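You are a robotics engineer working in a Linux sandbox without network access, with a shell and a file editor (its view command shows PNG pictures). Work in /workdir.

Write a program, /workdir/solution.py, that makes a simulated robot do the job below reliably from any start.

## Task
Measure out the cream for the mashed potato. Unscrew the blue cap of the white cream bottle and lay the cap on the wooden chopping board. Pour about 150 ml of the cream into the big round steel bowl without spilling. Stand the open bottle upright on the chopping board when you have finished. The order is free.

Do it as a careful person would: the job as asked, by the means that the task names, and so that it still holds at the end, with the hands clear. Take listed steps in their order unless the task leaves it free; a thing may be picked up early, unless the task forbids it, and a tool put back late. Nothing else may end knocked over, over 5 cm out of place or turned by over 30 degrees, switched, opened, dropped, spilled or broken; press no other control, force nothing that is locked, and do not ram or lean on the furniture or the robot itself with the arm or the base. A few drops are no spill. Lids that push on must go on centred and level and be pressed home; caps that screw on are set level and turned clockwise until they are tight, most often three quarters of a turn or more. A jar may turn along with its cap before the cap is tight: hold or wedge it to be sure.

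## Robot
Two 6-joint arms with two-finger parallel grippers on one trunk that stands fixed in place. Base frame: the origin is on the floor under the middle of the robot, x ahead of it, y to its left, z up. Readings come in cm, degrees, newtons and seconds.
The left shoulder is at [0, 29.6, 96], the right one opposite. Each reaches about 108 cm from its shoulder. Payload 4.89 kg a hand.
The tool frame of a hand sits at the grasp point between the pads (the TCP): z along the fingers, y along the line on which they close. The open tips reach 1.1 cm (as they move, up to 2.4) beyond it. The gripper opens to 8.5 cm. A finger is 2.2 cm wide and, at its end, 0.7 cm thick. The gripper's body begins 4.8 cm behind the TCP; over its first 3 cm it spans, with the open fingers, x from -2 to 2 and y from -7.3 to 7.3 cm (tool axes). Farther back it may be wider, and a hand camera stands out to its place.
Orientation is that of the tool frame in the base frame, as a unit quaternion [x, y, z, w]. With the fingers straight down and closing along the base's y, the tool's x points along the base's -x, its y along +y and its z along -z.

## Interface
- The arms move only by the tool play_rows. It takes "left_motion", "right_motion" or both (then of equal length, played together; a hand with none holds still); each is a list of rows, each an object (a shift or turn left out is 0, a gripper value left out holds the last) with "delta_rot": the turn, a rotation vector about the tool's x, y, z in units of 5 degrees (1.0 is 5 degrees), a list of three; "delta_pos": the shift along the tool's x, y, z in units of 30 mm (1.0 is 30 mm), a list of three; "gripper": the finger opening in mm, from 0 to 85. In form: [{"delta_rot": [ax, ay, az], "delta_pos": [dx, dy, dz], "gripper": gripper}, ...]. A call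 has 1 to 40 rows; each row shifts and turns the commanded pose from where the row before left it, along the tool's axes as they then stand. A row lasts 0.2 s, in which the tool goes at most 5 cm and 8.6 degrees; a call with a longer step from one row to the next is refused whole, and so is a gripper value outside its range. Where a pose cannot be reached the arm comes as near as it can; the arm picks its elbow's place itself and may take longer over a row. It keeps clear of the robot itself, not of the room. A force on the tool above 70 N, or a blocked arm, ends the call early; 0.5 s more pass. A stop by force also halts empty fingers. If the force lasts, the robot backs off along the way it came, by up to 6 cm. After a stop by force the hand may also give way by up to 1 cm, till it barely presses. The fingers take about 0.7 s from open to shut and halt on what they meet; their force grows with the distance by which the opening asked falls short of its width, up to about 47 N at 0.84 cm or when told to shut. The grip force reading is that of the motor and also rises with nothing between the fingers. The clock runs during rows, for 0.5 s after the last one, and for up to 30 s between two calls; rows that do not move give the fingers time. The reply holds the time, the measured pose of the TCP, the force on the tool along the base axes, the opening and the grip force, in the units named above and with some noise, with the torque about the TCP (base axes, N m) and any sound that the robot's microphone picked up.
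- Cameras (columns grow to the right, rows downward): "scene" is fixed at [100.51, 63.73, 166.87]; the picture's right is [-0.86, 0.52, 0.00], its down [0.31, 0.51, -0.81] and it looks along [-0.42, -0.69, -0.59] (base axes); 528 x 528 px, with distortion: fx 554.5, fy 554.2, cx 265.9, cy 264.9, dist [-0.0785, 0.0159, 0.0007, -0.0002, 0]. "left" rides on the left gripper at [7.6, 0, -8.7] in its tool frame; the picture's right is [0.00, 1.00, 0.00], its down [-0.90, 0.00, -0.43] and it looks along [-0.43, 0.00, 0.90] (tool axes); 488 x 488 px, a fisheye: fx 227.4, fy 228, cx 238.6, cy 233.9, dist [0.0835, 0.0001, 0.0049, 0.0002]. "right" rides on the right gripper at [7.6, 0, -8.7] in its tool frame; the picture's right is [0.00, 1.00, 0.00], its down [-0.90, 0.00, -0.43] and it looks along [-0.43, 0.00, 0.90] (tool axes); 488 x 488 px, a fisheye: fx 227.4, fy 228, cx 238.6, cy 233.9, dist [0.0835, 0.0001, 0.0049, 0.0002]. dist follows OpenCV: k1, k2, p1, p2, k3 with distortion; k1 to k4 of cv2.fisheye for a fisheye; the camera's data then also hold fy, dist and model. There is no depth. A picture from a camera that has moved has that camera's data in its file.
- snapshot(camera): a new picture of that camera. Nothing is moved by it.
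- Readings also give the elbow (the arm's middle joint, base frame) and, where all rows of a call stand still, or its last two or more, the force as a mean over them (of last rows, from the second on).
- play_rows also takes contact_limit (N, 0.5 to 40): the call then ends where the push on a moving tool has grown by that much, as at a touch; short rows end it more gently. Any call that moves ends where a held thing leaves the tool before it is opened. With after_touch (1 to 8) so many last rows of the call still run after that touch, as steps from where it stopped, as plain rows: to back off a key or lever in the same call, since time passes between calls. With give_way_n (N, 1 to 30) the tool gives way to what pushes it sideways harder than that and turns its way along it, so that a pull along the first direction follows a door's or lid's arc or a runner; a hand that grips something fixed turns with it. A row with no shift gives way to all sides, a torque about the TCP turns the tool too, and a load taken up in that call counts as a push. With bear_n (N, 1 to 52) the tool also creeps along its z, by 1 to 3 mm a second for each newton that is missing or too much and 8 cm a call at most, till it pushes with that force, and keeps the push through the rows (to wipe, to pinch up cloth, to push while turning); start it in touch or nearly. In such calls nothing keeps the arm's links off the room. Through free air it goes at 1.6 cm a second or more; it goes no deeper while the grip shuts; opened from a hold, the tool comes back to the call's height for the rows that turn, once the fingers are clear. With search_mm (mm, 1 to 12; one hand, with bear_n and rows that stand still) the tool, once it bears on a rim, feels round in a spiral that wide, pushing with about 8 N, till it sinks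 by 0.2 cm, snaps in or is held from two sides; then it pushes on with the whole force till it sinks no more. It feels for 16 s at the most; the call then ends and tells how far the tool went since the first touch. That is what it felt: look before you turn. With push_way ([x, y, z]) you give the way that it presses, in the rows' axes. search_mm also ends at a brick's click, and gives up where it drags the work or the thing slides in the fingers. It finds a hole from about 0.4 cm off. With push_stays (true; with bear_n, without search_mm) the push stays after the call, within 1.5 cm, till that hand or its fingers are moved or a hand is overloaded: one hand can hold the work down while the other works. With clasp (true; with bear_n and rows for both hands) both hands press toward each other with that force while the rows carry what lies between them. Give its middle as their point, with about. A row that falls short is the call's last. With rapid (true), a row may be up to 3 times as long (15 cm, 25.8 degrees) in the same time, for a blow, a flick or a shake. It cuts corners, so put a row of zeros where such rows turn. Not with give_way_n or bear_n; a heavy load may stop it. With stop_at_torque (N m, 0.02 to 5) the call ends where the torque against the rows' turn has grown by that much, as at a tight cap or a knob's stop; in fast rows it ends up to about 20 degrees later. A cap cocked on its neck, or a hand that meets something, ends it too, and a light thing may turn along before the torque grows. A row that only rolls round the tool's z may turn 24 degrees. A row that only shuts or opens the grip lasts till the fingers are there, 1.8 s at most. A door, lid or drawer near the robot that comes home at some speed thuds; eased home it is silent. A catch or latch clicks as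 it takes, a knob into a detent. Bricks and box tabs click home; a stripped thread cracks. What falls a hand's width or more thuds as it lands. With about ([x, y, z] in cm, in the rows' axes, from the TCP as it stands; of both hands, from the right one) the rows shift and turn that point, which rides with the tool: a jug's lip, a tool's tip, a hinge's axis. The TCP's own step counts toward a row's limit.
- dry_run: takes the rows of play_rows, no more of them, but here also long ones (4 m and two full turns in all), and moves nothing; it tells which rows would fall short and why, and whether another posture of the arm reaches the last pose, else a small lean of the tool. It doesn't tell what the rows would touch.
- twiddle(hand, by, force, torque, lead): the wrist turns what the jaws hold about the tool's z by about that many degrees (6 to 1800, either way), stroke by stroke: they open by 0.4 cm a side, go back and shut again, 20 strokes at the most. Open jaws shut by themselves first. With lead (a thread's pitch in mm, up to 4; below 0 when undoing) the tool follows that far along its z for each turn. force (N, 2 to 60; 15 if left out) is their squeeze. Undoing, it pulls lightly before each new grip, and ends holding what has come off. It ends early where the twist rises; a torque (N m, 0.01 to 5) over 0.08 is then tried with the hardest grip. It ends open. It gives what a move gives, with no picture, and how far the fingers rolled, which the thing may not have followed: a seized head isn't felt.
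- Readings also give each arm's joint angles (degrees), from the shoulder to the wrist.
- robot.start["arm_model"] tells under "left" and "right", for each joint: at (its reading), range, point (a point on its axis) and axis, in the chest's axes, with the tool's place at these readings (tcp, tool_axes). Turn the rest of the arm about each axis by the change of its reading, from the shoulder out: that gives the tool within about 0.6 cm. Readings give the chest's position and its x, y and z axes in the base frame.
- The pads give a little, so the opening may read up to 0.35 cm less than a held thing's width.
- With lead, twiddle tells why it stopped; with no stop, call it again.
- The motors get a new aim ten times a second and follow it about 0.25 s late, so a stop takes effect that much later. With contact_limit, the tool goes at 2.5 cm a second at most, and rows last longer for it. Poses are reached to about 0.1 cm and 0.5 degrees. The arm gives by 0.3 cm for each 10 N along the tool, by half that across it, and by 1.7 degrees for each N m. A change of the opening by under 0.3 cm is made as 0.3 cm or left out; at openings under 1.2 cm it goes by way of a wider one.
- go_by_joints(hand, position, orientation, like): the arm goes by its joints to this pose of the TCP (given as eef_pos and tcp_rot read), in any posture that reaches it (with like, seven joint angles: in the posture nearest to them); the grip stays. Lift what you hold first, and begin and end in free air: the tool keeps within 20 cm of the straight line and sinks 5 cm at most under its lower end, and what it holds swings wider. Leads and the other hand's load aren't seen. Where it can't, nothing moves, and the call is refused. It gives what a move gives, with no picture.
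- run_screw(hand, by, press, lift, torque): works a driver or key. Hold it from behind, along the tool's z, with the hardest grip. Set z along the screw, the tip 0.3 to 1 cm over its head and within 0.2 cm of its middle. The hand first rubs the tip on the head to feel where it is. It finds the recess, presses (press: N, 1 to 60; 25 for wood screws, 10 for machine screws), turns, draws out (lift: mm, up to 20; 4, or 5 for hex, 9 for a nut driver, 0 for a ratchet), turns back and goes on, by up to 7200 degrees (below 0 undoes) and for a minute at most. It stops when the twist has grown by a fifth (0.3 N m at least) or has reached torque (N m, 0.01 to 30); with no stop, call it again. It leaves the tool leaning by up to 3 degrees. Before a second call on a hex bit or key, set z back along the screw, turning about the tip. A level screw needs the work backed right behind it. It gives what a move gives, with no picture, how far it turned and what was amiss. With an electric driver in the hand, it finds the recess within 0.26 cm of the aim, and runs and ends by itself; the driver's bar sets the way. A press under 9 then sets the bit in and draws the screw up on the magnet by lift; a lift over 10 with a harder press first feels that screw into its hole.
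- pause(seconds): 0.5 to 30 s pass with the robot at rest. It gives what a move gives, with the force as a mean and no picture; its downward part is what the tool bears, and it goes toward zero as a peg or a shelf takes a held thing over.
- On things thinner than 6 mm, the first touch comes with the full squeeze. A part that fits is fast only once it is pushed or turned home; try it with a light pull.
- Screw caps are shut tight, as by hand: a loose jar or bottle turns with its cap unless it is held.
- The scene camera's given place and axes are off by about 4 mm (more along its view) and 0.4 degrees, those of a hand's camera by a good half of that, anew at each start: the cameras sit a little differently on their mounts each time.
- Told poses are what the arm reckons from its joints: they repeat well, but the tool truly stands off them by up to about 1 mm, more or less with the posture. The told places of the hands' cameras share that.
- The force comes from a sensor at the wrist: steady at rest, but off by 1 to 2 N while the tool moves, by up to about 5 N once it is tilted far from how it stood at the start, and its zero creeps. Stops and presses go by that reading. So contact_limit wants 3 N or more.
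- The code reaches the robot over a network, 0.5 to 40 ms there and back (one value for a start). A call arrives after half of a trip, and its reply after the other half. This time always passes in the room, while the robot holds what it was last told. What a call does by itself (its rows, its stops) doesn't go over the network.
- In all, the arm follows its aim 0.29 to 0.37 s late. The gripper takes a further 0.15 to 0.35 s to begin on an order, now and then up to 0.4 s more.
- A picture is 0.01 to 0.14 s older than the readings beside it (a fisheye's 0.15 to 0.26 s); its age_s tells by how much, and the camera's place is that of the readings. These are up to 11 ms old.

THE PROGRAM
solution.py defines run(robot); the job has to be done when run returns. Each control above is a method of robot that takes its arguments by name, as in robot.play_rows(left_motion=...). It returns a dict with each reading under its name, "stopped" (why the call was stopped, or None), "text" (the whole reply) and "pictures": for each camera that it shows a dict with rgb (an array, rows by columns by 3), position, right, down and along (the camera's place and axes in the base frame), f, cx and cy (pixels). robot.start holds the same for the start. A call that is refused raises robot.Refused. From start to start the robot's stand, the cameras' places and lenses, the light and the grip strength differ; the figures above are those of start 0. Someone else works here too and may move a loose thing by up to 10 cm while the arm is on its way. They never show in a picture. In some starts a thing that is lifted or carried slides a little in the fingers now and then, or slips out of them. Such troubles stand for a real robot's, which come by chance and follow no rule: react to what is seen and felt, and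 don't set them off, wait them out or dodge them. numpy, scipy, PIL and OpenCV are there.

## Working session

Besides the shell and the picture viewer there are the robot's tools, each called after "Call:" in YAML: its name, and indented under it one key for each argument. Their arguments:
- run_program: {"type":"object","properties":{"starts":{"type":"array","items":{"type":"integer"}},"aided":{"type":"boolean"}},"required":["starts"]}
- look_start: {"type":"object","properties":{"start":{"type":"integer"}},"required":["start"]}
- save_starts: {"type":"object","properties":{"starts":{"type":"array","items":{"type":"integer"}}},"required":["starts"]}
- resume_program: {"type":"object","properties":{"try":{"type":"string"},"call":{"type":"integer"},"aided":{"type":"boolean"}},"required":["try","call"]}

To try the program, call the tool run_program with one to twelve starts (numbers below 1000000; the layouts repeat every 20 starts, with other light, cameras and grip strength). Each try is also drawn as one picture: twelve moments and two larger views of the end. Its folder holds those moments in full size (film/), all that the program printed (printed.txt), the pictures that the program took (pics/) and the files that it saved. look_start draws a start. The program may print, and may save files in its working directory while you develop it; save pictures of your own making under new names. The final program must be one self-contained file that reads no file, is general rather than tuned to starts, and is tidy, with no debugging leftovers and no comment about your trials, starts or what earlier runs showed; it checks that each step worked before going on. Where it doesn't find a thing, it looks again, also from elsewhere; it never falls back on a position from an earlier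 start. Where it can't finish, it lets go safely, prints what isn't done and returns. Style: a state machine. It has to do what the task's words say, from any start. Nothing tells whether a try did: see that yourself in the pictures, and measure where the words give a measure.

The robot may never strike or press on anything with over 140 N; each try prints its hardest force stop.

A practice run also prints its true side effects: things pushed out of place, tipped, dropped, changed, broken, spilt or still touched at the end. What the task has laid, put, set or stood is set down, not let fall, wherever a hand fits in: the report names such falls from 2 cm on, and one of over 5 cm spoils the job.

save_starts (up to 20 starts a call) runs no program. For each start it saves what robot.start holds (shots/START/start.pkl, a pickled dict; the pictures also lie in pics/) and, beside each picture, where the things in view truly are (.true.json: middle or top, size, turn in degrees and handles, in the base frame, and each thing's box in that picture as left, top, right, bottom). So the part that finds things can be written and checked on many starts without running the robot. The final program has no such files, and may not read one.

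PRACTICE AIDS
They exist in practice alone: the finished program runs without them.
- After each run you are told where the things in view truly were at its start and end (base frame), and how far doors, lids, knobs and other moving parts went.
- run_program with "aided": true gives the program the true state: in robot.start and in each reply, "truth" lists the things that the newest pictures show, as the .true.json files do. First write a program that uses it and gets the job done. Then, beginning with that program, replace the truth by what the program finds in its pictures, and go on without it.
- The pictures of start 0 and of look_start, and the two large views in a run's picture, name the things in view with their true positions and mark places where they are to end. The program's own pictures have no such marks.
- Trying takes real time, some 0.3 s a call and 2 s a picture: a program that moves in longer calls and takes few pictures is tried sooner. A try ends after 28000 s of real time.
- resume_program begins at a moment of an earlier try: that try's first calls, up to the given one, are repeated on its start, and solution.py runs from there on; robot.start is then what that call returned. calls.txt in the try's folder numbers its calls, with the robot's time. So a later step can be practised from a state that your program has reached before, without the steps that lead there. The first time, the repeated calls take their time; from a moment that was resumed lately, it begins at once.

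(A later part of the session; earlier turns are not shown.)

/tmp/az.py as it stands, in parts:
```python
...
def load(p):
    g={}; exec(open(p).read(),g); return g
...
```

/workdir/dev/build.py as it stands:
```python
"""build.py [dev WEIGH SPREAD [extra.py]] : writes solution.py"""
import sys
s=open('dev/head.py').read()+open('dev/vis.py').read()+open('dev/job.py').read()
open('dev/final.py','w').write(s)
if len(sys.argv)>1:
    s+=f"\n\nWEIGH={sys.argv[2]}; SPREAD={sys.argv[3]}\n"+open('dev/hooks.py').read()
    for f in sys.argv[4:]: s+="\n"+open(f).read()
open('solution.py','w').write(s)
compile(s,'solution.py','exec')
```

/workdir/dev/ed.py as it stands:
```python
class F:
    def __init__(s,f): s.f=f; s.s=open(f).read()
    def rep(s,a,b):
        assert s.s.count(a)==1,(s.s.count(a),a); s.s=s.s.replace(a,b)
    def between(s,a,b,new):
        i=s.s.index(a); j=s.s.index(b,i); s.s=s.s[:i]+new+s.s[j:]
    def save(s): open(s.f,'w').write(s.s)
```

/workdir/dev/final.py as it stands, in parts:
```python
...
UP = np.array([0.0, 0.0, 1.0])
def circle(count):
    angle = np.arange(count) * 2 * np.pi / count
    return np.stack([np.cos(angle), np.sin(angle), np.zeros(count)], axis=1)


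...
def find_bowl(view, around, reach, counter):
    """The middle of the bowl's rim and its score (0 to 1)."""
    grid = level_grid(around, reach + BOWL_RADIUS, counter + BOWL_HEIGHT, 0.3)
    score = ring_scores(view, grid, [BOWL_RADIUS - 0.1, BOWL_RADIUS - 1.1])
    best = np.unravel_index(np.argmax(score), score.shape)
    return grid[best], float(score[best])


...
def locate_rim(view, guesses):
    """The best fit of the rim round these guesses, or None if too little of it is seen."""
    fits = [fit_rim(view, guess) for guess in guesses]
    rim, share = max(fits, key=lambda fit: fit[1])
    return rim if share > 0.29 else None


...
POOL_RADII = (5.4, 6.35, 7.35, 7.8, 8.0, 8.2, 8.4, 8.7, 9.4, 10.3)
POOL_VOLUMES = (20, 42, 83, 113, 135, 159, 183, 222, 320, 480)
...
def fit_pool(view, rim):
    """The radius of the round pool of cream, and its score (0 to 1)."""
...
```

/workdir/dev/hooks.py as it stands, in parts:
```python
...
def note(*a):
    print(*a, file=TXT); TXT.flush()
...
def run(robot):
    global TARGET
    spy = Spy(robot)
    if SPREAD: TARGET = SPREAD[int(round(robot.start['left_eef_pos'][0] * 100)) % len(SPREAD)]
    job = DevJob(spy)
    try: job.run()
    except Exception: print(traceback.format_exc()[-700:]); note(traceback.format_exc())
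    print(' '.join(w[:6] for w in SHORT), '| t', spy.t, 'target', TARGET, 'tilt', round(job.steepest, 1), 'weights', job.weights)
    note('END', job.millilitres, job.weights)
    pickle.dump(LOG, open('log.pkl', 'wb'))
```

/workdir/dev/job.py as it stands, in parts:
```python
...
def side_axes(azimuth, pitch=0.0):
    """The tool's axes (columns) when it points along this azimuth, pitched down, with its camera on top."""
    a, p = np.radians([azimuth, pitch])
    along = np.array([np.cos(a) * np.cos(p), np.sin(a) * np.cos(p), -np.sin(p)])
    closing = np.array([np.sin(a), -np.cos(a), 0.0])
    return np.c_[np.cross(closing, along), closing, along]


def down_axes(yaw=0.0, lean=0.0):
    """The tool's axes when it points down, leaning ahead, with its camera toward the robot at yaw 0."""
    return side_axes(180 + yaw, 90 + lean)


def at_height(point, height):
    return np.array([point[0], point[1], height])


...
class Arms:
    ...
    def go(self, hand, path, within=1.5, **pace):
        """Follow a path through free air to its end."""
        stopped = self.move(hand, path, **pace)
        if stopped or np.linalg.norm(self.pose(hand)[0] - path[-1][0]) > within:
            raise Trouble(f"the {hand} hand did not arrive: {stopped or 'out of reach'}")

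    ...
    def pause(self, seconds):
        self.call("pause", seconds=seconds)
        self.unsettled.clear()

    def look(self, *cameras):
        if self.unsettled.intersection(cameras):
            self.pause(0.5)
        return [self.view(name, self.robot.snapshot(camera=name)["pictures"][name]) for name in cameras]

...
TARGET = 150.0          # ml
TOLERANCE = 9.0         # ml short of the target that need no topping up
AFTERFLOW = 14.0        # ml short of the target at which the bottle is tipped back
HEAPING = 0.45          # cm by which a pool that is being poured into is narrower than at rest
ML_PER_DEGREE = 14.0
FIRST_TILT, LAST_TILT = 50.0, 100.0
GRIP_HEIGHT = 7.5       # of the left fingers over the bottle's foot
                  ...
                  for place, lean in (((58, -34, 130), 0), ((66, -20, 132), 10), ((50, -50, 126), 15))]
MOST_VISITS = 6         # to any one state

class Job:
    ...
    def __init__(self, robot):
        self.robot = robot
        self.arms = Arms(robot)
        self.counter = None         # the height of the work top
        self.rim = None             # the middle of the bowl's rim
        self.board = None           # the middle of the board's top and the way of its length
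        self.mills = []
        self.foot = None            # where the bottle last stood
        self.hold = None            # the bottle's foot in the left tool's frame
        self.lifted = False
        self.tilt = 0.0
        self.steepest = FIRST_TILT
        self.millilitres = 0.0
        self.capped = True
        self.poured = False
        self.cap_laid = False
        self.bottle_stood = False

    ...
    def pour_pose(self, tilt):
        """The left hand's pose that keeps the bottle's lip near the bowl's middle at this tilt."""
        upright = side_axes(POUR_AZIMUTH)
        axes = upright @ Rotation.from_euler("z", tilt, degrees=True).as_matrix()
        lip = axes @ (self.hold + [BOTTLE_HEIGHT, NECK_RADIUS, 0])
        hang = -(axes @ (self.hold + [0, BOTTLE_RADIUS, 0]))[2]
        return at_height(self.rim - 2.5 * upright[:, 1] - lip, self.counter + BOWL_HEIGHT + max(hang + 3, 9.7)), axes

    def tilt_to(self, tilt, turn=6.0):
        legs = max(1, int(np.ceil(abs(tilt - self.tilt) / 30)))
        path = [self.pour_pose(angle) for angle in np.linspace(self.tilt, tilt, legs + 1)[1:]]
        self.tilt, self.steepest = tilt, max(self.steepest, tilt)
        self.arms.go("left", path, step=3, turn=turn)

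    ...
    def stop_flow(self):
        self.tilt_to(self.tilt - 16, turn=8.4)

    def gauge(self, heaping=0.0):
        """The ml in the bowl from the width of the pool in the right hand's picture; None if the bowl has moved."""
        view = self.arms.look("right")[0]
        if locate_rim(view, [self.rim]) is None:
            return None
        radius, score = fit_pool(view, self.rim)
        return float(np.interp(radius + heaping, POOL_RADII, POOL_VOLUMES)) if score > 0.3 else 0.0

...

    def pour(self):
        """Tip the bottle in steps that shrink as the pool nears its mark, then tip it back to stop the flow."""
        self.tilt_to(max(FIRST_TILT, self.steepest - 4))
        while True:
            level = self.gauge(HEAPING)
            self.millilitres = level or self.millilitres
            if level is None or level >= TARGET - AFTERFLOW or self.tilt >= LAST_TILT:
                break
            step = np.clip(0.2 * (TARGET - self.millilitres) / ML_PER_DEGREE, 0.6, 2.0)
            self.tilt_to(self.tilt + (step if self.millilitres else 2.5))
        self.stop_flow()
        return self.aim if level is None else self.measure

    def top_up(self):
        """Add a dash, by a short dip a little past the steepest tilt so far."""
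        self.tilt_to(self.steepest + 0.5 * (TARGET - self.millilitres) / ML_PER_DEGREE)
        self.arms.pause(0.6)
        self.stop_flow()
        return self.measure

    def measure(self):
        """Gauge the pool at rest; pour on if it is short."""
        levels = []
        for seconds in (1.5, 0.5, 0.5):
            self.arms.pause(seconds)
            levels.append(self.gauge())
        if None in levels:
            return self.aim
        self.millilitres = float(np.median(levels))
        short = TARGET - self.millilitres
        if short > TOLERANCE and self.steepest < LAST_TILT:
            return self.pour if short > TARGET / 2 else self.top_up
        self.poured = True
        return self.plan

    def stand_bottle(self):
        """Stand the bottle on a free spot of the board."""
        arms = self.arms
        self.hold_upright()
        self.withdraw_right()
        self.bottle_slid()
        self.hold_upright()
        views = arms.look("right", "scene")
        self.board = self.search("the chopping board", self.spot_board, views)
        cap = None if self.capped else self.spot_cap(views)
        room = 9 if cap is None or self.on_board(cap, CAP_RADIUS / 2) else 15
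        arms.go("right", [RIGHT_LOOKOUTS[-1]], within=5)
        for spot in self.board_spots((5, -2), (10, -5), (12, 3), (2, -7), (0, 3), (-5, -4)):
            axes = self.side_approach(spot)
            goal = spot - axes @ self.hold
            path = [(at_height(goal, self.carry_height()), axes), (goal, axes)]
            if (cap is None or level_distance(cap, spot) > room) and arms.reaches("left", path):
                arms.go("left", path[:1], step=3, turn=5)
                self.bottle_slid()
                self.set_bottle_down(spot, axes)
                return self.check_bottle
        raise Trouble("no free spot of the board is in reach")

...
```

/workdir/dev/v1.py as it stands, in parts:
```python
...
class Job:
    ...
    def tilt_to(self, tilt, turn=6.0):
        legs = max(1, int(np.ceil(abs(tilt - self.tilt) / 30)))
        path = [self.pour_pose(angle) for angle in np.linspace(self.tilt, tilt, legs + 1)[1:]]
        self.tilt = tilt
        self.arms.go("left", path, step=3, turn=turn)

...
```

```bash
cd /workdir && cp dev/job.py dev/job_v2.py && python - <<'EOF'
import sys; sys.path.insert(0,'dev')
from ed import F
f=F('dev/job.py')
f.rep('''TOLERANCE = 9.0         # ml short of the target that need no topping up
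AFTERFLOW = 14.0        # ml short of the target at which the bottle is tipped back
''','''TOLERANCE = 4.0         # ml short of the target that need no topping up
RESERVE = 34.0          # ml short of the target at which the steady pour ends
''')
f.rep('''ML_PER_DEGREE = 14.0
''','''ML_PER_DEGREE = 14.0    # that leave the bottle as it is tipped further
POUR_LEAD = 3.5         # degrees by which the steady pour is ahead of the tilt at which the flow stops
DIP = 0.9               # a dash of n ml takes a dip of DIP * sqrt(n) degrees past that tilt
''')
f.rep('''MOST_VISITS = 6 ''','''MOST_VISITS = 8 ''')
f.rep('''        self.steepest = FIRST_TILT
''','''        self.brim = FIRST_TILT      # the tilt at which the cream stands at the lip
        self.dip = None             # the tilt of a dash that is yet to be gauged
''')
f.rep('''        self.tilt, self.steepest = tilt, max(self.steepest, tilt)
''','''        self.tilt = tilt
''')
f.between('''    def pour(self):''','''    def stand_bottle(self):''','''    def pour(self):
        """Tip the bottle in steps that shrink as the pool grows, and tip it back well short of the target."""
        self.tilt_to(self.brim)
        while True:
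            self.brim = max(self.brim, self.tilt - POUR_LEAD)
            level = self.gauge(HEAPING)
            self.millilitres = level or self.millilitres
            if level is None or level >= TARGET - RESERVE or self.tilt >= LAST_TILT:
                break
            step = np.clip(0.2 * (TARGET - RESERVE / 2 - self.millilitres) / ML_PER_DEGREE, 0.6, 2.0)
            self.tilt_to(self.tilt + (step if self.millilitres else 2.5))
        self.stop_flow()
        return self.aim if level is None else self.measure

    def top_up(self):
        """Add a dash by a short dip, the deeper the more is missing."""
        self.dip = self.brim + DIP * np.sqrt(0.9 * (TARGET - self.millilitres))
        self.tilt_to(self.dip)
        self.arms.pause(0.6)
        self.stop_flow()
        return self.measure

    def measure(self):
        """Gauge the pool at rest; pour on if it is short."""
        levels = []
        for seconds in (2.5, 0.5, 0.5):
            self.arms.pause(seconds)
            levels.append(self.gauge())
        if None in levels:
            return self.aim
        level = float(np.median(levels))
        if self.dip is not None:
            dash = max(level - self.millilitres, 0.0)
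            self.brim, self.dip = self.dip - DIP * np.sqrt(dash) + dash / ML_PER_DEGREE, None
        self.millilitres = level
        if level < TARGET - TOLERANCE and self.brim < LAST_TILT - POUR_LEAD:
            return self.pour if level < TARGET / 2 else self.top_up
        self.poured = True
        return self.plan

''')
f.save()
f=F('dev/hooks.py')
f.rep("round(job.steepest, 1)","round(job.brim, 1)")
f.save()
EOF
cat > dev/calib.py <<'EOF'
_Base = DevJob
class DevJob(_Base):
    """weighs the bottle in the air before and after the pour by the same small moves; gauges the pool from other places too"""
    W = []; STEPS = []
    def wobble(s):
        a = s.arms; tcp, axes = s.pour_pose(0); tcp = at_height(tcp, 115.0); out = []
        a.go('left', [(tcp, axes)], step=2)
        for i in range(12):
            a.go('left', [(tcp + [(0.8, 0, 0), (0, 0.8, 0), (-0.8, 0, 0), (0, -0.8, 0)][i % 4], axes)], step=0.8); a.pause(0.5)
            out.append((s.robot.t, a.reading['left_mean force'][2]))
        s.W.append(out); note('WOBBLE', out)
    def pour(s):
        if not s.W: s.wobble()
        return _Base.pour(s)
    def measure(s):
        dip, brim, before = s.dip, s.brim, s.millilitres
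        r = _Base.measure(s)
        s.STEPS.append((None if dip is None else round(float(dip - brim), 2), round(s.millilitres, 1))); note('MEASURED', dip, brim, before, s.millilitres)
        if s.poured:
            s.tilt_to(0); s.wobble(); note('LATE', s.gauge(), s.gauge())
        return r
    def check_cap(s):
        r = _Base.check_cap(s); a = s.arms; out = []
        a.go('left', [(np.array([35., 40, 125]), side_axes(20))], within=9)
        for off, lean in (((-6, -8, 16), 0), ((-12, -3, 12), 15)):
            a.go('right', [(s.rim + off + 10 * UP, down_axes(0, lean)), (s.rim + off, down_axes(0, lean))], within=15)
            v = a.look('right')[0]; ring = find_bowl(v, s.rim, 5, s.counter)[0]; rim = locate_rim(v, [ring, *(ring + circle(6))])
            if rim is not None: out.append(round(float(np.interp(fit_pool(v, rim)[0], POOL_RADII, POOL_VOLUMES)), 1))
        A, B = (np.array(w)[:, 1] for w in s.W)
        print('steps', s.STEPS, 'other views', out, 'weighed', round((B.mean() - A.mean()) * 101.94), 'sd', round(A.std(), 2), round(B.std(), 2))
        return r
EOF
python dev/build.py dev 0 "[]" dev/calib.py && timeout 300 python dev/mock.py 2>&1 | tail -4
```

```text
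steps [(None, 99.7), (6.06, 124.0), (4.35, 159.0)] other views [426.7, 444.4] weighed 0 sd 0.0 0.0
Giving up: the step 'lay_cap' keeps failing
All done. The bowl holds about 159 ml.
survey take_b unscre lay_ca lift_b aim pour measur top_up measur top_up measur stand_ check_ check_ fetch_ lay_ca check_ fetch_ lay_ca check_ fetch_ lay_ca check_ fetch_ lay_ca check_ fetch_ lay_ca check_ fetch_ lay_ca check_ fetch_ lay_ca check_ fetch_ | t 0.0 target 150.0 tilt 63.6 weights []
```

Call:
run_program:
  starts: [0,1,2,3,4,6,12,13,15,16,18,19]
  aided: true

```text
start 0: the program ran to its end; ended at 251 s after 214 calls; force stops 0; side effects: none; picture: runs/017_start0/film.png
truly, at the start (base frame, cm): cream bottle middle [65.8, -8.5, 98.7], turned 65.0 degrees; steel mixing bowl middle [68.0, 22.0, 95.9], turned 90.0 degrees; chopping board top [68.0, -34.8, 93.2], turned 90.0 degrees; cream cap middle [65.8, -8.5, 107.0], turned 65.0 degrees
truly, at the end (base frame, cm): cream bottle middle [65.8, -30.2, 102.0], turned 51.0 degrees; steel mixing bowl middle [68.0, 22.0, 95.9], turned 90.0 degrees; chopping board top [68.0, -34.8, 93.2], turned 90.0 degrees; cream cap middle [67.1, -42.2, 94.0], turned -49.0 degrees; end-grain chopping board middle [68.0, -34.8, 91.6], turned 88.0 degrees; salt mill head middle [73.5, -7.0, 102.2], turned to 0.0 degrees (shut 0.0, open 360.0); pepper mill head middle [80.8, -7.8, 102.2], turned to 0.0 degrees (shut 0.0, open 360.0)
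truly, parts that move: salt mill head turns from 0 (shut) to 360 (open) degrees: 0 at the start, 0 to 0 on the way, 0 at the end; pepper mill head turns from 0 (shut) to 360 (open) degrees: 0 at the start, 0 to 0 on the way, 0 at the end
Giving up: the right hand did not arrive: out of reach
All done. The bowl holds about 147 ml.
survey take_b unscre lay_ca lift_b aim pour measur top_up measur stand_ check_ check_ | t 250.7 target 150.0 tilt 83.0 weights []

start 1: the program ran to its end; ended at 284 s after 237 calls; force stops 0; side effects: none; picture: runs/017_start1/film.png
truly, at the start (base frame, cm): cream bottle middle [60.8, -3.5, 98.7], turned 65.0 degrees; steel mixing bowl middle [63.0, 27.0, 95.9], turned 90.0 degrees; chopping board top [63.0, -29.8, 93.2], turned 90.0 degrees; cream cap middle [60.8, -3.5, 107.0], turned 65.0 degrees; salt mill head middle [68.5, -2.0, 102.2], turned to 0.0 degrees (shut 0.0, open 360.0); salt mill middle [68.5, -2.0, 94.9], turned 90.0 degrees; end-grain chopping board middle [63.0, -29.8, 91.6], turned 87.0 degrees; pepper mill head middle [75.8, -2.8, 102.2], turned to 0.0 degrees (shut 0.0, open 360.0)
truly, at the end (base frame, cm): cream bottle middle [60.6, -24.6, 102.0], turned 52.0 degrees; steel mixing bowl middle [63.0, 27.0, 95.9], turned 90.0 degrees; chopping board top [63.0, -29.8, 93.2], turned 90.0 degrees; cream cap middle [62.1, -37.1, 94.0], turned -47.0 degrees; end-grain chopping board middle [63.0, -29.8, 91.6], turned 88.0 degrees; salt mill head middle [68.5, -2.0, 102.2], turned to 0.0 degrees (shut 0.0, open 360.0); butter block middle [65.0, -58.2, 93.2]
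truly, parts that move: salt mill head turns from 0 (shut) to 360 (open) degrees: 0 at the start, 0 to 0 on the way, 0 at the end; pepper mill head turns from 0 (shut) to 360 (open) degrees: 0 at the start, 0 to 0 on the way, 0 at the end
Giving up: the right hand did not arrive: out of reach
All done. The bowl holds about 150 ml.
survey take_b unscre lay_ca lift_b take_b lift_b aim pour measur top_up measur stand_ check_ check_ | t 284.1 target 150.0 tilt 77.8 weights []

start 2: the program ran to its end; ended at 260 s after 221 calls; force stops 0; side effects: none; picture: runs/017_start2/film.png
truly, at the start (base frame, cm): cream bottle middle [70.8, -3.5, 98.7], turned 65.0 degrees; steel mixing bowl middle [73.0, 27.0, 95.9], turned 90.0 degrees; chopping board top [73.0, -29.8, 93.2], turned 90.0 degrees; cream cap middle [70.8, -3.5, 107.0], turned 65.0 degrees; salt mill head middle [78.5, -2.0, 102.2], turned to 0.0 degrees (shut 0.0, open 360.0)
truly, at the end (base frame, cm): cream bottle middle [70.8, -24.9, 102.0], turned 55.0 degrees; steel mixing bowl middle [73.0, 27.0, 95.9], turned 90.0 degrees; chopping board top [73.0, -29.8, 93.2], turned 90.0 degrees; cream cap middle [72.6, -37.1, 94.0], turned -47.0 degrees; end-grain chopping board middle [73.0, -29.8, 91.6], turned 88.0 degrees
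truly, parts that move: salt mill head turns from 0 (shut) to 360 (open) degrees: 0 at the start, 0 to 0 on the way, 0 at the end; pepper mill head turns from 0 (shut) to 360 (open) degrees: 0 at the start, 0 to 0 on the way, 0 at the end
Giving up: the right hand did not arrive: out of reach
All done. The bowl holds about 150 ml.
survey take_b unscre lay_ca lift_b aim pour measur top_up measur top_up measur stand_ check_ check_ | t 260.5 target 150.0 tilt 78.1 weights []

start 3: the program ran to its end; ended at 268 s after 224 calls; force stops 0; side effects: none; picture: runs/017_start3/film.png
truly, at the start (base frame, cm): cream bottle middle [65.8, -3.5, 98.7], turned 65.0 degrees; steel mixing bowl middle [68.0, 27.0, 95.9], turned 90.0 degrees; chopping board top [68.0, -29.8, 93.2], turned 90.0 degrees; cream cap middle [65.8, -3.5, 107.0], turned 65.0 degrees
truly, at the end (base frame, cm): cream bottle middle [67.0, -25.3, 102.0], turned 54.0 degrees; steel mixing bowl middle [68.0, 27.0, 95.9], turned 90.0 degrees; chopping board top [68.0, -29.8, 93.2], turned 90.0 degrees; cream cap middle [67.5, -36.8, 94.0], turned -46.0 degrees; end-grain chopping board middle [68.0, -29.8, 91.6], turned 87.0 degrees
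truly, parts that move: salt mill head turns from 0 (shut) to 360 (open) degrees: 0 at the start, 0 to 0 on the way, 0 at the end; pepper mill head turns from 0 (shut) to 360 (open) degrees: 0 at the start, 0 to 0 on the way, 0 at the end
Giving up: the right hand did not arrive: out of reach
All done. The bowl holds about 158 ml.
survey take_b unscre lay_ca lift_b aim pour measur top_up measur top_up measur stand_ check_ check_ | t 267.7 target 150.0 tilt 77.0 weights []

start 4: the program ran to its end; ended at 252 s after 222 calls; force stops 0; side effects: none; picture: runs/017_start4/film.png
truly, at the start (base frame, cm): cream bottle middle [65.8, -8.5, 98.7], turned 65.0 degrees; steel mixing bowl middle [68.0, 22.0, 95.9], turned 90.0 degrees; chopping board top [68.0, -34.8, 93.2], turned 90.0 degrees; cream cap middle [65.8, -8.5, 107.0], turned 65.0 degrees
truly, at the end (base frame, cm): cream bottle middle [65.8, -30.1, 102.0], turned 51.0 degrees; steel mixing bowl middle [68.0, 22.0, 95.9], turned 90.0 degrees; chopping board top [68.0, -34.8, 93.2], turned 90.0 degrees; cream cap middle [67.2, -42.3, 94.0], turned -64.0 degrees; end-grain chopping board middle [68.0, -34.8, 91.6], turned 88.0 degrees; salt mill head middle [73.5, -7.0, 102.2], turned to 0.0 degrees (shut 0.0, open 360.0); pepper mill head middle [80.8, -7.8, 102.2], turned to 0.0 degrees (shut 0.0, open 360.0)
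truly, parts that move: salt mill head turns from 0 (shut) to 360 (open) degrees: 0 at the start, 0 to 0 on the way, 0 at the end; pepper mill head turns from 0 (shut) to 360 (open) degrees: 0 at the start, 0 to 0 on the way, 0 at the end
Giving up: the right hand did not arrive: out of reach
All done. The bowl holds about 146 ml.
survey take_b unscre lay_ca lift_b aim pour measur top_up measur stand_ check_ check_ | t 252.1 target 150.0 tilt 77.5 weights []

start 6: the program ran to its end; ended at 263 s after 221 calls; force stops 0; side effects: none; picture: runs/017_start6/film.png
truly, at the start (base frame, cm): cream bottle middle [70.8, -3.5, 98.7], turned 65.0 degrees; steel mixing bowl middle [73.0, 27.0, 95.9], turned 90.0 degrees; chopping board top [73.0, -29.8, 93.2], turned 90.0 degrees; cream cap middle [70.8, -3.5, 107.0], turned 65.0 degrees
truly, at the end (base frame, cm): cream bottle middle [71.1, -25.3, 102.0], turned 55.0 degrees; steel mixing bowl middle [73.0, 27.0, 95.9], turned 90.0 degrees; chopping board top [73.0, -29.8, 93.2], turned 90.0 degrees; cream cap middle [72.6, -37.4, 94.0], turned -46.0 degrees; end-grain chopping board middle [73.0, -29.8, 91.6], turned 88.0 degrees
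truly, parts that move: salt mill head turns from 0 (shut) to 360 (open) degrees: 0 at the start, 0 to 0 on the way, 0 at the end; pepper mill head turns from 0 (shut) to 360 (open) degrees: 0 at the start, 0 to 0 on the way, 0 at the end
Giving up: the right hand did not arrive: out of reach
All done. The bowl holds about 150 ml.
survey take_b unscre lay_ca lift_b aim pour measur top_up measur top_up measur stand_ check_ check_ | t 262.8 target 150.0 tilt 81.3 weights []

start 12: the program ran to its end; ended at 246 s after 214 calls; force stops 0; side effects: none; picture: runs/017_start12/film.png
truly, at the start (base frame, cm): cream bottle middle [65.8, -8.5, 98.7], turned 65.0 degrees; steel mixing bowl middle [68.0, 22.0, 95.9], turned 90.0 degrees; chopping board top [68.0, -34.8, 93.2], turned 90.0 degrees; cream cap middle [65.8, -8.5, 107.0], turned 65.0 degrees; salt mill head middle [73.5, -7.0, 102.2], turned to 0.0 degrees (shut 0.0, open 360.0); salt mill middle [73.5, -7.0, 94.9], turned 90.0 degrees
truly, at the end (base frame, cm): cream bottle middle [66.4, -31.0, 102.0], turned 52.0 degrees; steel mixing bowl middle [68.0, 22.0, 95.9], turned 90.0 degrees; chopping board top [68.0, -34.8, 93.2], turned 90.0 degrees; cream cap middle [67.6, -43.0, 94.0], turned -47.0 degrees; end-grain chopping board middle [68.0, -34.8, 91.6], turned 88.0 degrees; salt mill head middle [73.5, -7.0, 102.2], turned to 0.0 degrees (shut 0.0, open 360.0); pepper mill head middle [80.8, -7.8, 102.2], turned to 0.0 degrees (shut 0.0, open 360.0)
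truly, parts that move: salt mill head turns from 0 (shut) to 360 (open) degrees: 0 at the start, 0 to 0 on the way, 0 at the end; pepper mill head turns from 0 (shut) to 360 (open) degrees: 0 at the start, 0 to 0 on the way, 0 at the end
Giving up: the right hand did not arrive: out of reach
All done. The bowl holds about 152 ml.
survey take_b unscre lay_ca lift_b aim pour measur top_up measur stand_ check_ check_ | t 245.7 target 150.0 tilt 78.8 weights []

start 13: the program ran to its end; ended at 268 s after 219 calls; force stops 0; side effects: none; picture: runs/017_start13/film.png
truly, at the start (base frame, cm): cream bottle middle [60.8, -3.5, 98.7], turned 65.0 degrees; steel mixing bowl middle [63.0, 27.0, 95.9], turned 90.0 degrees; chopping board top [63.0, -29.8, 93.2], turned 90.0 degrees; cream cap middle [60.8, -3.5, 107.0], turned 65.0 degrees; end-grain chopping board middle [63.0, -29.8, 91.6], turned 88.0 degrees; salt mill head middle [68.5, -2.0, 102.2], turned to 0.0 degrees (shut 0.0, open 360.0); pepper mill head middle [75.8, -2.8, 102.2], turned to 0.0 degrees (shut 0.0, open 360.0); salt mill middle [68.5, -2.0, 94.9], turned 90.0 degrees; pepper mill middle [75.8, -2.8, 94.9], turned 90.0 degrees
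truly, at the end (base frame, cm): cream bottle middle [62.9, -24.2, 102.0], turned 53.0 degrees; steel mixing bowl middle [63.0, 27.0, 95.9], turned 90.0 degrees; chopping board top [63.0, -29.8, 93.2], turned 90.0 degrees; cream cap middle [62.6, -36.8, 94.0], turned -38.0 degrees; end-grain chopping board middle [63.0, -29.8, 91.6], turned 88.0 degrees; salt mill head middle [68.5, -2.0, 102.2], turned to 0.0 degrees (shut 0.0, open 360.0); butter block middle [65.0, -58.2, 93.2]
truly, parts that move: salt mill head turns from 0 (shut) to 360 (open) degrees: 0 at the start, 0 to 0 on the way, 0 at the end; pepper mill head turns from 0 (shut) to 360 (open) degrees: 0 at the start, 0 to 0 on the way, 0 at the end
Giving up: the right hand did not arrive: out of reach
All done. The bowl holds about 150 ml.
survey take_b unscre lay_ca lift_b aim pour measur top_up measur top_up measur stand_ check_ check_ | t 268.5 target 150.0 tilt 78.4 weights []

start 15: the program ran to its end; ended at 265 s after 221 calls; force stops 0; side effects: none; picture: runs/017_start15/film.png
truly, at the start (base frame, cm): cream bottle middle [65.8, -3.5, 98.7], turned 65.0 degrees; steel mixing bowl middle [68.0, 27.0, 95.9], turned 90.0 degrees; chopping board top [68.0, -29.8, 93.2], turned 90.0 degrees; cream cap middle [65.8, -3.5, 107.0], turned 65.0 degrees; salt mill head middle [73.5, -2.0, 102.2], turned to 0.0 degrees (shut 0.0, open 360.0); salt mill middle [73.5, -2.0, 94.9], turned 90.0 degrees; pepper mill head middle [80.8, -2.8, 102.2], turned to 0.0 degrees (shut 0.0, open 360.0)
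truly, at the end (base frame, cm): cream bottle middle [67.6, -24.4, 102.0], turned 54.0 degrees; steel mixing bowl middle [68.0, 27.0, 95.9], turned 90.0 degrees; chopping board top [68.0, -29.8, 93.2], turned 90.0 degrees; cream cap middle [69.0, -36.5, 94.0], turned -46.0 degrees; end-grain chopping board middle [68.0, -29.8, 91.6], turned 88.0 degrees
truly, parts that move: salt mill head turns from 0 (shut) to 360 (open) degrees: 0 at the start, 0 to 0 on the way, 0 at the end; pepper mill head turns from 0 (shut) to 360 (open) degrees: 0 at the start, 0 to 0 on the way, 0 at the end
Giving up: the right hand did not arrive: out of reach
All done. The bowl holds about 153 ml.
survey take_b unscre lay_ca lift_b aim pour measur top_up measur top_up measur stand_ check_ check_ | t 264.8 target 150.0 tilt 78.2 weights []

start 16: the program ran to its end; ended at 262 s after 223 calls; force stops 0; side effects: none; picture: runs/017_start16/film.png
truly, at the start (base frame, cm): cream bottle middle [70.8, -3.5, 98.7], turned 65.0 degrees; steel mixing bowl middle [73.0, 27.0, 95.9], turned 90.0 degrees; chopping board top [73.0, -29.8, 93.2], turned 90.0 degrees; cream cap middle [70.8, -3.5, 107.0], turned 65.0 degrees
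truly, at the end (base frame, cm): cream bottle middle [71.7, -24.6, 102.0], turned 56.0 degrees; steel mixing bowl middle [73.0, 27.0, 95.9], turned 90.0 degrees; chopping board top [73.0, -29.8, 93.2], turned 90.0 degrees; cream cap middle [73.3, -36.9, 94.0], turned -47.0 degrees; end-grain chopping board middle [73.0, -29.8, 91.6], turned 88.0 degrees
truly, parts that move: salt mill head turns from 0 (shut) to 360 (open) degrees: 0 at the start, 0 to 0 on the way, 0 at the end; pepper mill head turns from 0 (shut) to 360 (open) degrees: 0 at the start, 0 to 0 on the way, 0 at the end
Giving up: the right hand did not arrive: out of reach
All done. The bowl holds about 152 ml.
survey take_b unscre lay_ca lift_b aim pour measur top_up measur top_up measur stand_ check_ check_ | t 261.7 target 150.0 tilt 83.1 weights []

start 18: the program ran to its end; ended at 256 s after 217 calls; force stops 0; side effects: none; picture: runs/017_start18/film.png
truly, at the start (base frame, cm): cream bottle middle [65.8, -3.5, 98.7], turned 65.0 degrees; steel mixing bowl middle [68.0, 27.0, 95.9], turned 90.0 degrees; chopping board top [68.0, -29.8, 93.2], turned 90.0 degrees; cream cap middle [65.8, -3.5, 107.0], turned 65.0 degrees; salt mill head middle [73.5, -2.0, 102.2], turned to 0.0 degrees (shut 0.0, open 360.0); salt mill middle [73.5, -2.0, 94.9], turned 90.0 degrees; pepper mill head middle [80.8, -2.8, 102.2], turned to 0.0 degrees (shut 0.0, open 360.0); end-grain chopping board middle [68.0, -29.8, 91.6], turned 88.0 degrees
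truly, at the end (base frame, cm): cream bottle middle [66.5, -25.1, 102.0], turned 54.0 degrees; steel mixing bowl middle [68.0, 27.0, 95.9], turned 90.0 degrees; chopping board top [68.0, -29.8, 93.2], turned 90.0 degrees; cream cap middle [66.9, -36.6, 94.0], turned -47.0 degrees; end-grain chopping board middle [68.0, -29.8, 91.6], turned 88.0 degrees
truly, parts that move: salt mill head turns from 0 (shut) to 360 (open) degrees: 0 at the start, 0 to 0 on the way, 0 at the end; pepper mill head turns from 0 (shut) to 360 (open) degrees: 0 at the start, 0 to 0 on the way, 0 at the end
Giving up: the right hand did not arrive: out of reach
All done. The bowl holds about 147 ml.
survey take_b unscre lay_ca lift_b aim pour measur top_up measur stand_ check_ check_ | t 256.5 target 150.0 tilt 81.3 weights []

start 19: the program ran to its end; ended at 320 s after 269 calls; force stops 0; side effects: none; picture: runs/017_start19/film.png
truly, at the start (base frame, cm): cream bottle middle [65.8, -3.5, 98.7], turned 65.0 degrees; steel mixing bowl middle [68.0, 27.0, 95.9], turned 90.0 degrees; chopping board top [68.0, -29.8, 93.2], turned 90.0 degrees; cream cap middle [65.8, -3.5, 107.0], turned 65.0 degrees
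truly, at the end (base frame, cm): cream bottle middle [66.0, -24.8, 102.0], turned 53.0 degrees; steel mixing bowl middle [68.0, 27.0, 95.9], turned 90.0 degrees; chopping board top [68.0, -29.8, 93.2], turned 90.0 degrees; cream cap middle [67.4, -37.1, 94.0], turned -43.0 degrees; end-grain chopping board middle [68.0, -29.8, 91.6], turned 88.0 degrees
truly, parts that move: salt mill head turns from 0 (shut) to 360 (open) degrees: 0 at the start, 0 to 0 on the way, 0 at the end; pepper mill head turns from 0 (shut) to 360 (open) degrees: 0 at the start, 0 to 0 on the way, 0 at the end
The right hand's load has slipped.
The left hand's load has slipped.
Giving up: the right hand did not arrive: out of reach
All done. The bowl holds about 147 ml.
survey take_b unscre lay_ca lift_b recove take_b lift_b take_b lift_b aim pour measur top_up measur stand_ check_ check_ | t 320.4 target 150.0 tilt 82.0 weights []
```

```bash
cd /workdir && cat > dev/wb.py <<'EOF'
import glob,re,sys,numpy as np
np.set_printoptions(precision=2,suppress=True,linewidth=220)
E=[]
for d in sorted(sum((glob.glob(f'runs/{n}_*') for n in sys.argv[1:]),[])):
    L=open(d+'/trace.txt').read().splitlines()
    W=[np.array(eval(l[7:])) for l in L if l.startswith('WOBBLE')]
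    M=[[None if x=='None' else float(x) for x in l.split()[1:]] for l in L if l.startswith('MEASURED')]
    late=[l.split()[1:] for l in L if l.startswith('LATE')]
    if len(W)<2: continue
    w=(W[1][:,1].mean()-W[0][:,1].mean())*101.94; E.append((M[-1][3],w,np.mean([float(x) for x in late[0]])))
    print(d[5:],'main %.0f'%M[0][3],' '.join('dip %.1f want %.0f got %.1f |'%(m[0]-m[1],150-m[2],m[3]-m[2]) for m in M[1:] if m[0]),'final %.0f late %.0f weighed %.0f'%(M[-1][3],E[-1][2],w),'sd %.2f %.2f'%(W[0][:,1].std(),W[1][:,1].std()))
    if '-v' in sys.argv: print('   ',W[0][:,1],W[1][:,1])
E=np.array(E); e=E[:,1]-E[:,0]; print(len(E),E.mean(0),'diff %.1f sd %.1f se %.1f'%(e.mean(),e.std(),e.std()/len(e)**.5))
EOF
python dev/wb.py 017 -v; tail -12 runs/017_start0/trace.txt | cut -c1-200
```

```text
017_start0 main 119 dip 4.7 want 31 got 27.3 | final 147 late 147 weighed 147 sd 0.09 0.07
    [0.4  0.31 0.33 0.22 0.39 0.44 0.28 0.11 0.31 0.3  0.41 0.33] [1.79 1.73 1.74 1.84 1.72 1.76 1.74 1.8  1.81 1.62 1.71 1.9 ]
017_start1 main 129 dip 3.9 want 21 got 20.8 | final 150 late 147 weighed 149 sd 0.35 0.44
    [-2.38 -3.22 -2.16 -1.92 -2.41 -3.02 -2.11 -2.59 -2.28 -2.34 -2.47 -2.43] [-1.16 -1.93 -0.74 -0.69 -1.48 -1.06 -0.71 -1.34 -1.05 -0.29 -0.45 -0.88]
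017_start12 main 144 dip 2.1 want 6 got 8.0 | final 152 late 144 weighed 156 sd 0.32 0.34
    [-3.68 -4.46 -4.49 -4.19 -4.33 -4.76 -4.37 -4.87 -4.84 -4.37 -4.77 -4.43] [-2.91 -2.81 -2.86 -3.18 -3.41 -3.11 -2.8  -3.04 -2.63 -2.05 -3.15 -3.3 ]
017_start13 main 123 dip 4.5 want 27 got 18.4 | dip 2.5 want 9 got 9.1 | final 150 late 151 weighed 115 sd 0.17 0.21
    [-3.03 -2.89 -3.05 -3.14 -3.16 -3.31 -3.22 -3.3  -3.07 -2.93 -3.41 -3.42] [-1.86 -2.07 -1.8  -1.9  -2.31 -2.33 -2.07 -2.38 -1.78 -2.13 -1.87 -1.91]
017_start15 main 124 dip 4.3 want 26 got 17.8 | dip 2.4 want 8 got 10.5 | final 153 late 153 weighed 139 sd 0.37 0.37
    [-5.97 -7.03 -6.49 -6.7  -6.78 -5.96 -6.36 -6.88 -6.7  -7.12 -6.2  -6.84] [-4.84 -4.99 -5.36 -5.37 -5.1  -5.29 -6.04 -5.71 -4.71 -5.34 -4.77 -5.11]
017_start16 main 113 dip 5.2 want 37 got 30.7 | dip 2.2 want 6 got 8.7 | final 152 late 151 weighed 146 sd 0.18 0.13
    [-6.18 -6.06 -6.27 -6.35 -6.55 -6.47 -6.5  -6.31 -6.34 -6.28 -6.65 -6.69] [-5.03 -5.25 -5.02 -4.99 -4.92 -4.94 -4.79 -5.07 -4.92 -4.89 -4.88 -4.76]
017_start18 main 137 dip 3.0 want 13 got 9.4 | final 147 late 147 weighed 139 sd 0.14 0.23
    [-5.29 -5.18 -5.16 -4.99 -5.16 -5.49 -5.39 -5.33 -5.35 -5.16 -5.49 -5.32] [-3.71 -3.88 -3.44 -4.06 -3.93 -3.91 -4.08 -3.61 -4.12 -4.24 -4.18 -3.78]
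017_start19 main 128 dip 4.0 want 22 got 19.1 | final 147 late 149 weighed 141 sd 0.22 0.19
    [1.13 1.   0.81 0.89 0.91 0.76 0.79 1.43 1.41 0.91 0.91 1.24] [2.47 2.71 2.27 1.99 2.39 2.39 2.27 2.6  2.41 2.34 2.33 2.65]
017_start2 main 134 dip 3.4 want 16 got 11.7 | dip 1.8 want 4 got 3.9 | final 150 late 149 weighed 147 sd 0.24 0.32
    [-3.17 -3.01 -3.33 -2.82 -3.29 -2.75 -3.07 -3.19 -3.49 -3.31 -2.99 -2.72] [-1.41 -1.92 -0.88 -1.48 -1.72 -1.85 -2.08 -1.32 -1.59 -1.77 -1.97 -1.83]
017_start3 main 142 dip 2.4 want 8 got 0.9 | dip 2.3 want 7 got 15.2 | final 158 late 157 weighed 137 sd 0.27 0.20
    [-3.83 -3.46 -3.66 -3.14 -3.03 -3.53 -3.12 -3.64 -3.03 -3.43 -3.22 -3.66] [-2.47 -1.88 -2.13 -2.14 -1.72 -2.18 -2.18 -2.25 -1.87 -1.98 -1.82 -1.96]
017_start4 main 132 dip 3.6 want 18 got 13.9 | final 146 late 147 weighed 155 sd 0.34 0.33
    [-3.95 -3.45 -3.69 -3.97 -3.68 -4.44 -4.13 -4.32 -3.91 -3.75 -3.36 -3.35] [-2.21 -2.49 -1.57 -2.46 -2.66 -2.29 -2.79 -2.18 -2.58 -1.82 -2.38 -2.31]
017_start6 main 128 dip 4.0 want 22 got 15.9 | dip 2.1 want 6 got 5.6 | final 150 late 148 weighed 125 sd 0.20 0.25
    [-0.24 -0.77 -0.29  0.08 -0.17 -0.27 -0.18  0.04 -0.37 -0.28 -0.25 -0.15] [0.82 1.04 1.06 0.62 0.52 1.27 1.29 0.85 0.84 1.1  1.09 1.32]
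12 [150.05 141.39 148.99] diff -8.7 sd 12.3 se 3.6
    > find_board (array([ 68.52, -35.51,  93.48]), array([0.05, 1.  , 0.  ]), 0.5639855861663818) (0.22s)
STATE check_cap 206 238.0 14:15:22
  207 239.3 play_rows right [57.96, -33.99, 130.01] w 8.51 0.1 F [-0.1, 0.1, 0.7] 
  208 240.4 pause 0.5
  209 240.4 snapshot right
  210 240.4 snapshot scene
    > locate_cap [ 68.46 -43.26  90.96] (0.03s)
  211 243.4 play_rows left [35.74, 37.95, 124.75] w 8.51 0.1 F [0.4, -0.4, 3.6] 
  212 246.5 play_rows right [60.94, 2.43, 128.01] w 8.51 0.1 F [0.2, 0.0, 0.9] 
  213 249.5 play_rows right [57.73, -34.02, 130.06] w 8.51 0.1 F [0.2, 0.6, 0.6] 
  214 250.7 play_rows left [30.34, 36.2, 124.75] w 8.51 0.0 F [0.8, -0.6, 2.9] 
END 146.6712257779113 []
```

```bash
cd /workdir && cat > /tmp/tq.py <<'EOF'
import pickle,re,numpy as np
np.set_printoptions(precision=3,suppress=True,linewidth=220)
for s in (1,15,4,0):
    d=f'runs/017_start{s}'; log=pickle.load(open(d+'/log.pkl','rb'))
    W=[np.array(eval(l[7:])) for l in open(d+'/trace.txt') if l.startswith('WOBBLE')]
    for w in W:
        R=[r for n,k,r in log if n=='pause' and r['time'] in w[:,0]]
        F=np.array([r['left_mean force'] for r in R]); T=np.array([r['left_torque'] for r in R]); P=np.array([r['left_eef_pos'] for r in R]); J=np.array([r['left_joint angles'] for r in R])
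        print(s,'F',F.mean(0),F.std(0),'T',T.mean(0),T.std(0),'corr',np.corrcoef(F[:,2],T[:,1])[0,1].round(2),'z',P[:,2].mean().round(3),P[:,2].std().round(3), 'corr z',np.corrcoef(F[:,2],P[:,2])[0,1].round(2))
print(list(R[0]))
EOF
python /tmp/tq.py
```

```text
1 F [-1.995  0.048 -2.444] [0.396 0.331 0.35 ] T [ 0.08   0.242 -0.159] [0.015 0.062 0.057] corr 0.95 z 114.993 0.046 corr z 0.18
1 F [-1.848  0.102 -0.982] [0.334 0.345 0.438] T [ 0.088  0.254 -0.163] [0.015 0.069 0.05 ] corr 0.95 z 114.998 0.027 corr z -0.36
15 F [-4.153 -1.564 -6.586] [0.544 0.323 0.374] T [-0.184 -0.493  0.281] [0.015 0.053 0.049] corr 0.93 z 115.004 0.035 corr z -0.32
15 F [-3.906 -1.36  -5.219] [0.373 0.533 0.372] T [-0.179 -0.489  0.256] [0.018 0.044 0.08 ] corr 0.91 z 115.001 0.03 corr z -0.05
4 F [ 0.141 -2.842 -3.833] [0.469 0.42  0.34 ] T [0.018 0.066 0.442] [0.014 0.051 0.077] corr 0.92 z 114.999 0.024 corr z 0.0
4 F [ 0.111 -3.017 -2.312] [0.409 0.369 0.329] T [0.017 0.067 0.472] [0.012 0.045 0.048] corr 0.91 z 115.0 0.025 corr z -0.38
0 F [ 0.237 -0.299  0.319] [0.376 0.316 0.087] T [ 0.086  0.507 -0.021] [0.01  0.019 0.045] corr 0.25 z 115.003 0.037 corr z 0.14
0 F [ 0.248 -0.115  1.763] [0.275 0.274 0.068] T [ 0.09   0.502 -0.04 ] [0.012 0.023 0.039] corr 0.6 z 115.002 0.037 corr z 0.38
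['stopped', 'text', 'time', 'left_eef_pos', 'left_tcp_rot', 'left_contact_force', 'left_mean force', 'left_torque', 'left_width', 'left_finger_force', 'left_joint angles', 'left_elbow', 'right_eef_pos', 'right_tcp_rot', 'right_contact_force', 'right_mean force', 'right_torque', 'right_width', 'right_finger_force', 'right_joint angles', 'right_elbow', 'chest position', 'chest axes', 'truth', 'pictures']
```

```bash
cd /workdir && cat > dev/wq.py <<'EOF'
import pickle,re,glob,sys,numpy as np
from scipy.spatial.transform import Rotation as Ro
np.set_printoptions(precision=3,suppress=True,linewidth=220)
RUNS=[]
for d in sorted(sum((glob.glob(f'runs/{n}_*') for n in sys.argv[1:]),[])):
    log=pickle.load(open(d+'/log.pkl','rb')); L=open(d+'/trace.txt').read().splitlines()
    W=[np.array(eval(l[7:])) for l in L if l.startswith('WOBBLE')]
    if len(W)<2: continue
    gauge=float([l for l in L if l.startswith('MEASURED')][-1].split()[-1]); S=[]
    for w in W:
        rows=[]; bot=None
        for n,k,r in log:
            for t in r.get('truth') or []:
                if t['name']=='cream bottle': bot=np.array(t['centre'])
            if 'left_torque' in r and w[0,0]-1.2<=r['time']<=w[-1,0] and n=='pause':
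                A=Ro.from_quat(r['left_tcp_rot']).as_matrix()
                rows.append([r['left_mean force'][2],r['left_contact_force'][2],np.array(r['left_torque'])@A[:,1],(bot-r['left_eef_pos'])@A[:,2]])
        S.append(np.array(rows))
    RUNS.append((d,gauge,S))
X=np.vstack([s-s.mean(0) for _,_,S in RUNS for s in S])
for j in (0,1): 
    k=(X[:,j]@X[:,2])/(X[:,j]@X[:,j]); print('slope',k,'resid',(X[:,2]-k*X[:,j]).std())
k=np.linalg.lstsq(X[:,:2],X[:,2],rcond=None)[0]; print(k,(X[:,2]-X[:,:2]@k).std()); L=k.sum()
E=[]
for d,gauge,(A,B) in RUNS:
    dF=(B[:,0].mean()-A[:,0].mean()); dF1=B[:,1].mean()-A[:,1].mean(); dT=B[:,2].mean()-A[:,2].mean(); off=B[:,3].mean()/100
    w=(k[0]*dF+k[1]*dF1-dT)/(L+np.sign(L)*off)
    E.append((gauge,dF*101.94,w*101.94)); print(d[5:],np.round(E[-1]),round(off*100,2))
E=np.array(E); print(E.mean(0)); 
for e in (E[:,1]-E[:,0],E[:,2]-E[:,0]): print('diff %.1f sd %.1f se %.1f'%(e.mean(),e.std(),e.std()/len(e)**.5))
EOF
python dev/wq.py 017
```

```text
slope -0.14543990487312639 resid 0.021444458774022655
slope -0.14095172527891547 resid 0.011182597512068458
[-0.013 -0.131] 0.011062240393489556
017_start0 [147. 147. 145.] -0.13
017_start1 [150. 149. 143.] 0.31
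017_start12 [152. 156. 143.] -0.15
017_start13 [150. 115. 154.] -0.3
017_start15 [153. 139. 155.] -0.28
017_start16 [152. 146. 156.] -0.07
017_start18 [147. 139. 158.] -0.29
017_start19 [147. 141. 151.] 0.24
017_start2 [150. 147. 148.] 0.03
017_start3 [158. 137. 159.] -0.18
017_start4 [146. 155. 147.] 0.25
017_start6 [150. 125. 149.] 0.24
[150.054 141.385 150.738]
diff -8.7 sd 12.3 se 3.6
diff 0.7 sd 5.1 se 1.5
```

```bash
cd /workdir && python - <<'EOF'
import sys; sys.path.insert(0,'dev')
from ed import F
f=F('dev/job.py')
f.rep('''np.sqrt(0.9 * (TARGET - self.millilitres))''','''np.sqrt(TARGET - self.millilitres)''')
f.rep('''            self.brim, self.dip = self.dip - DIP * np.sqrt(dash) + dash / ML_PER_DEGREE, None
''','''            implied = self.dip - DIP * np.sqrt(dash)
            self.brim, self.dip = (self.brim + implied) / 2 + dash / ML_PER_DEGREE, None
''')
f.rep('''        """Gauge the pool at rest; pour on if it is short."""''','''        """Gauge the pool at rest, learn from what the last dash brought, and pour on if it is short."""''')
f.save()
EOF
python dev/build.py && timeout 300 python dev/mock.py 2>&1 | tail -2; awk 'length>120' solution.py; python -m pyflakes solution.py 2>&1 | head; grep -n "steepest\|AFTERFLOW" solution.py; cp solution.py dev/v3.py
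```

```text
Giving up: the step 'lay_cap' keeps failing
All done. The bowl holds about 159 ml.
python3.13: No module named pyflakes
```

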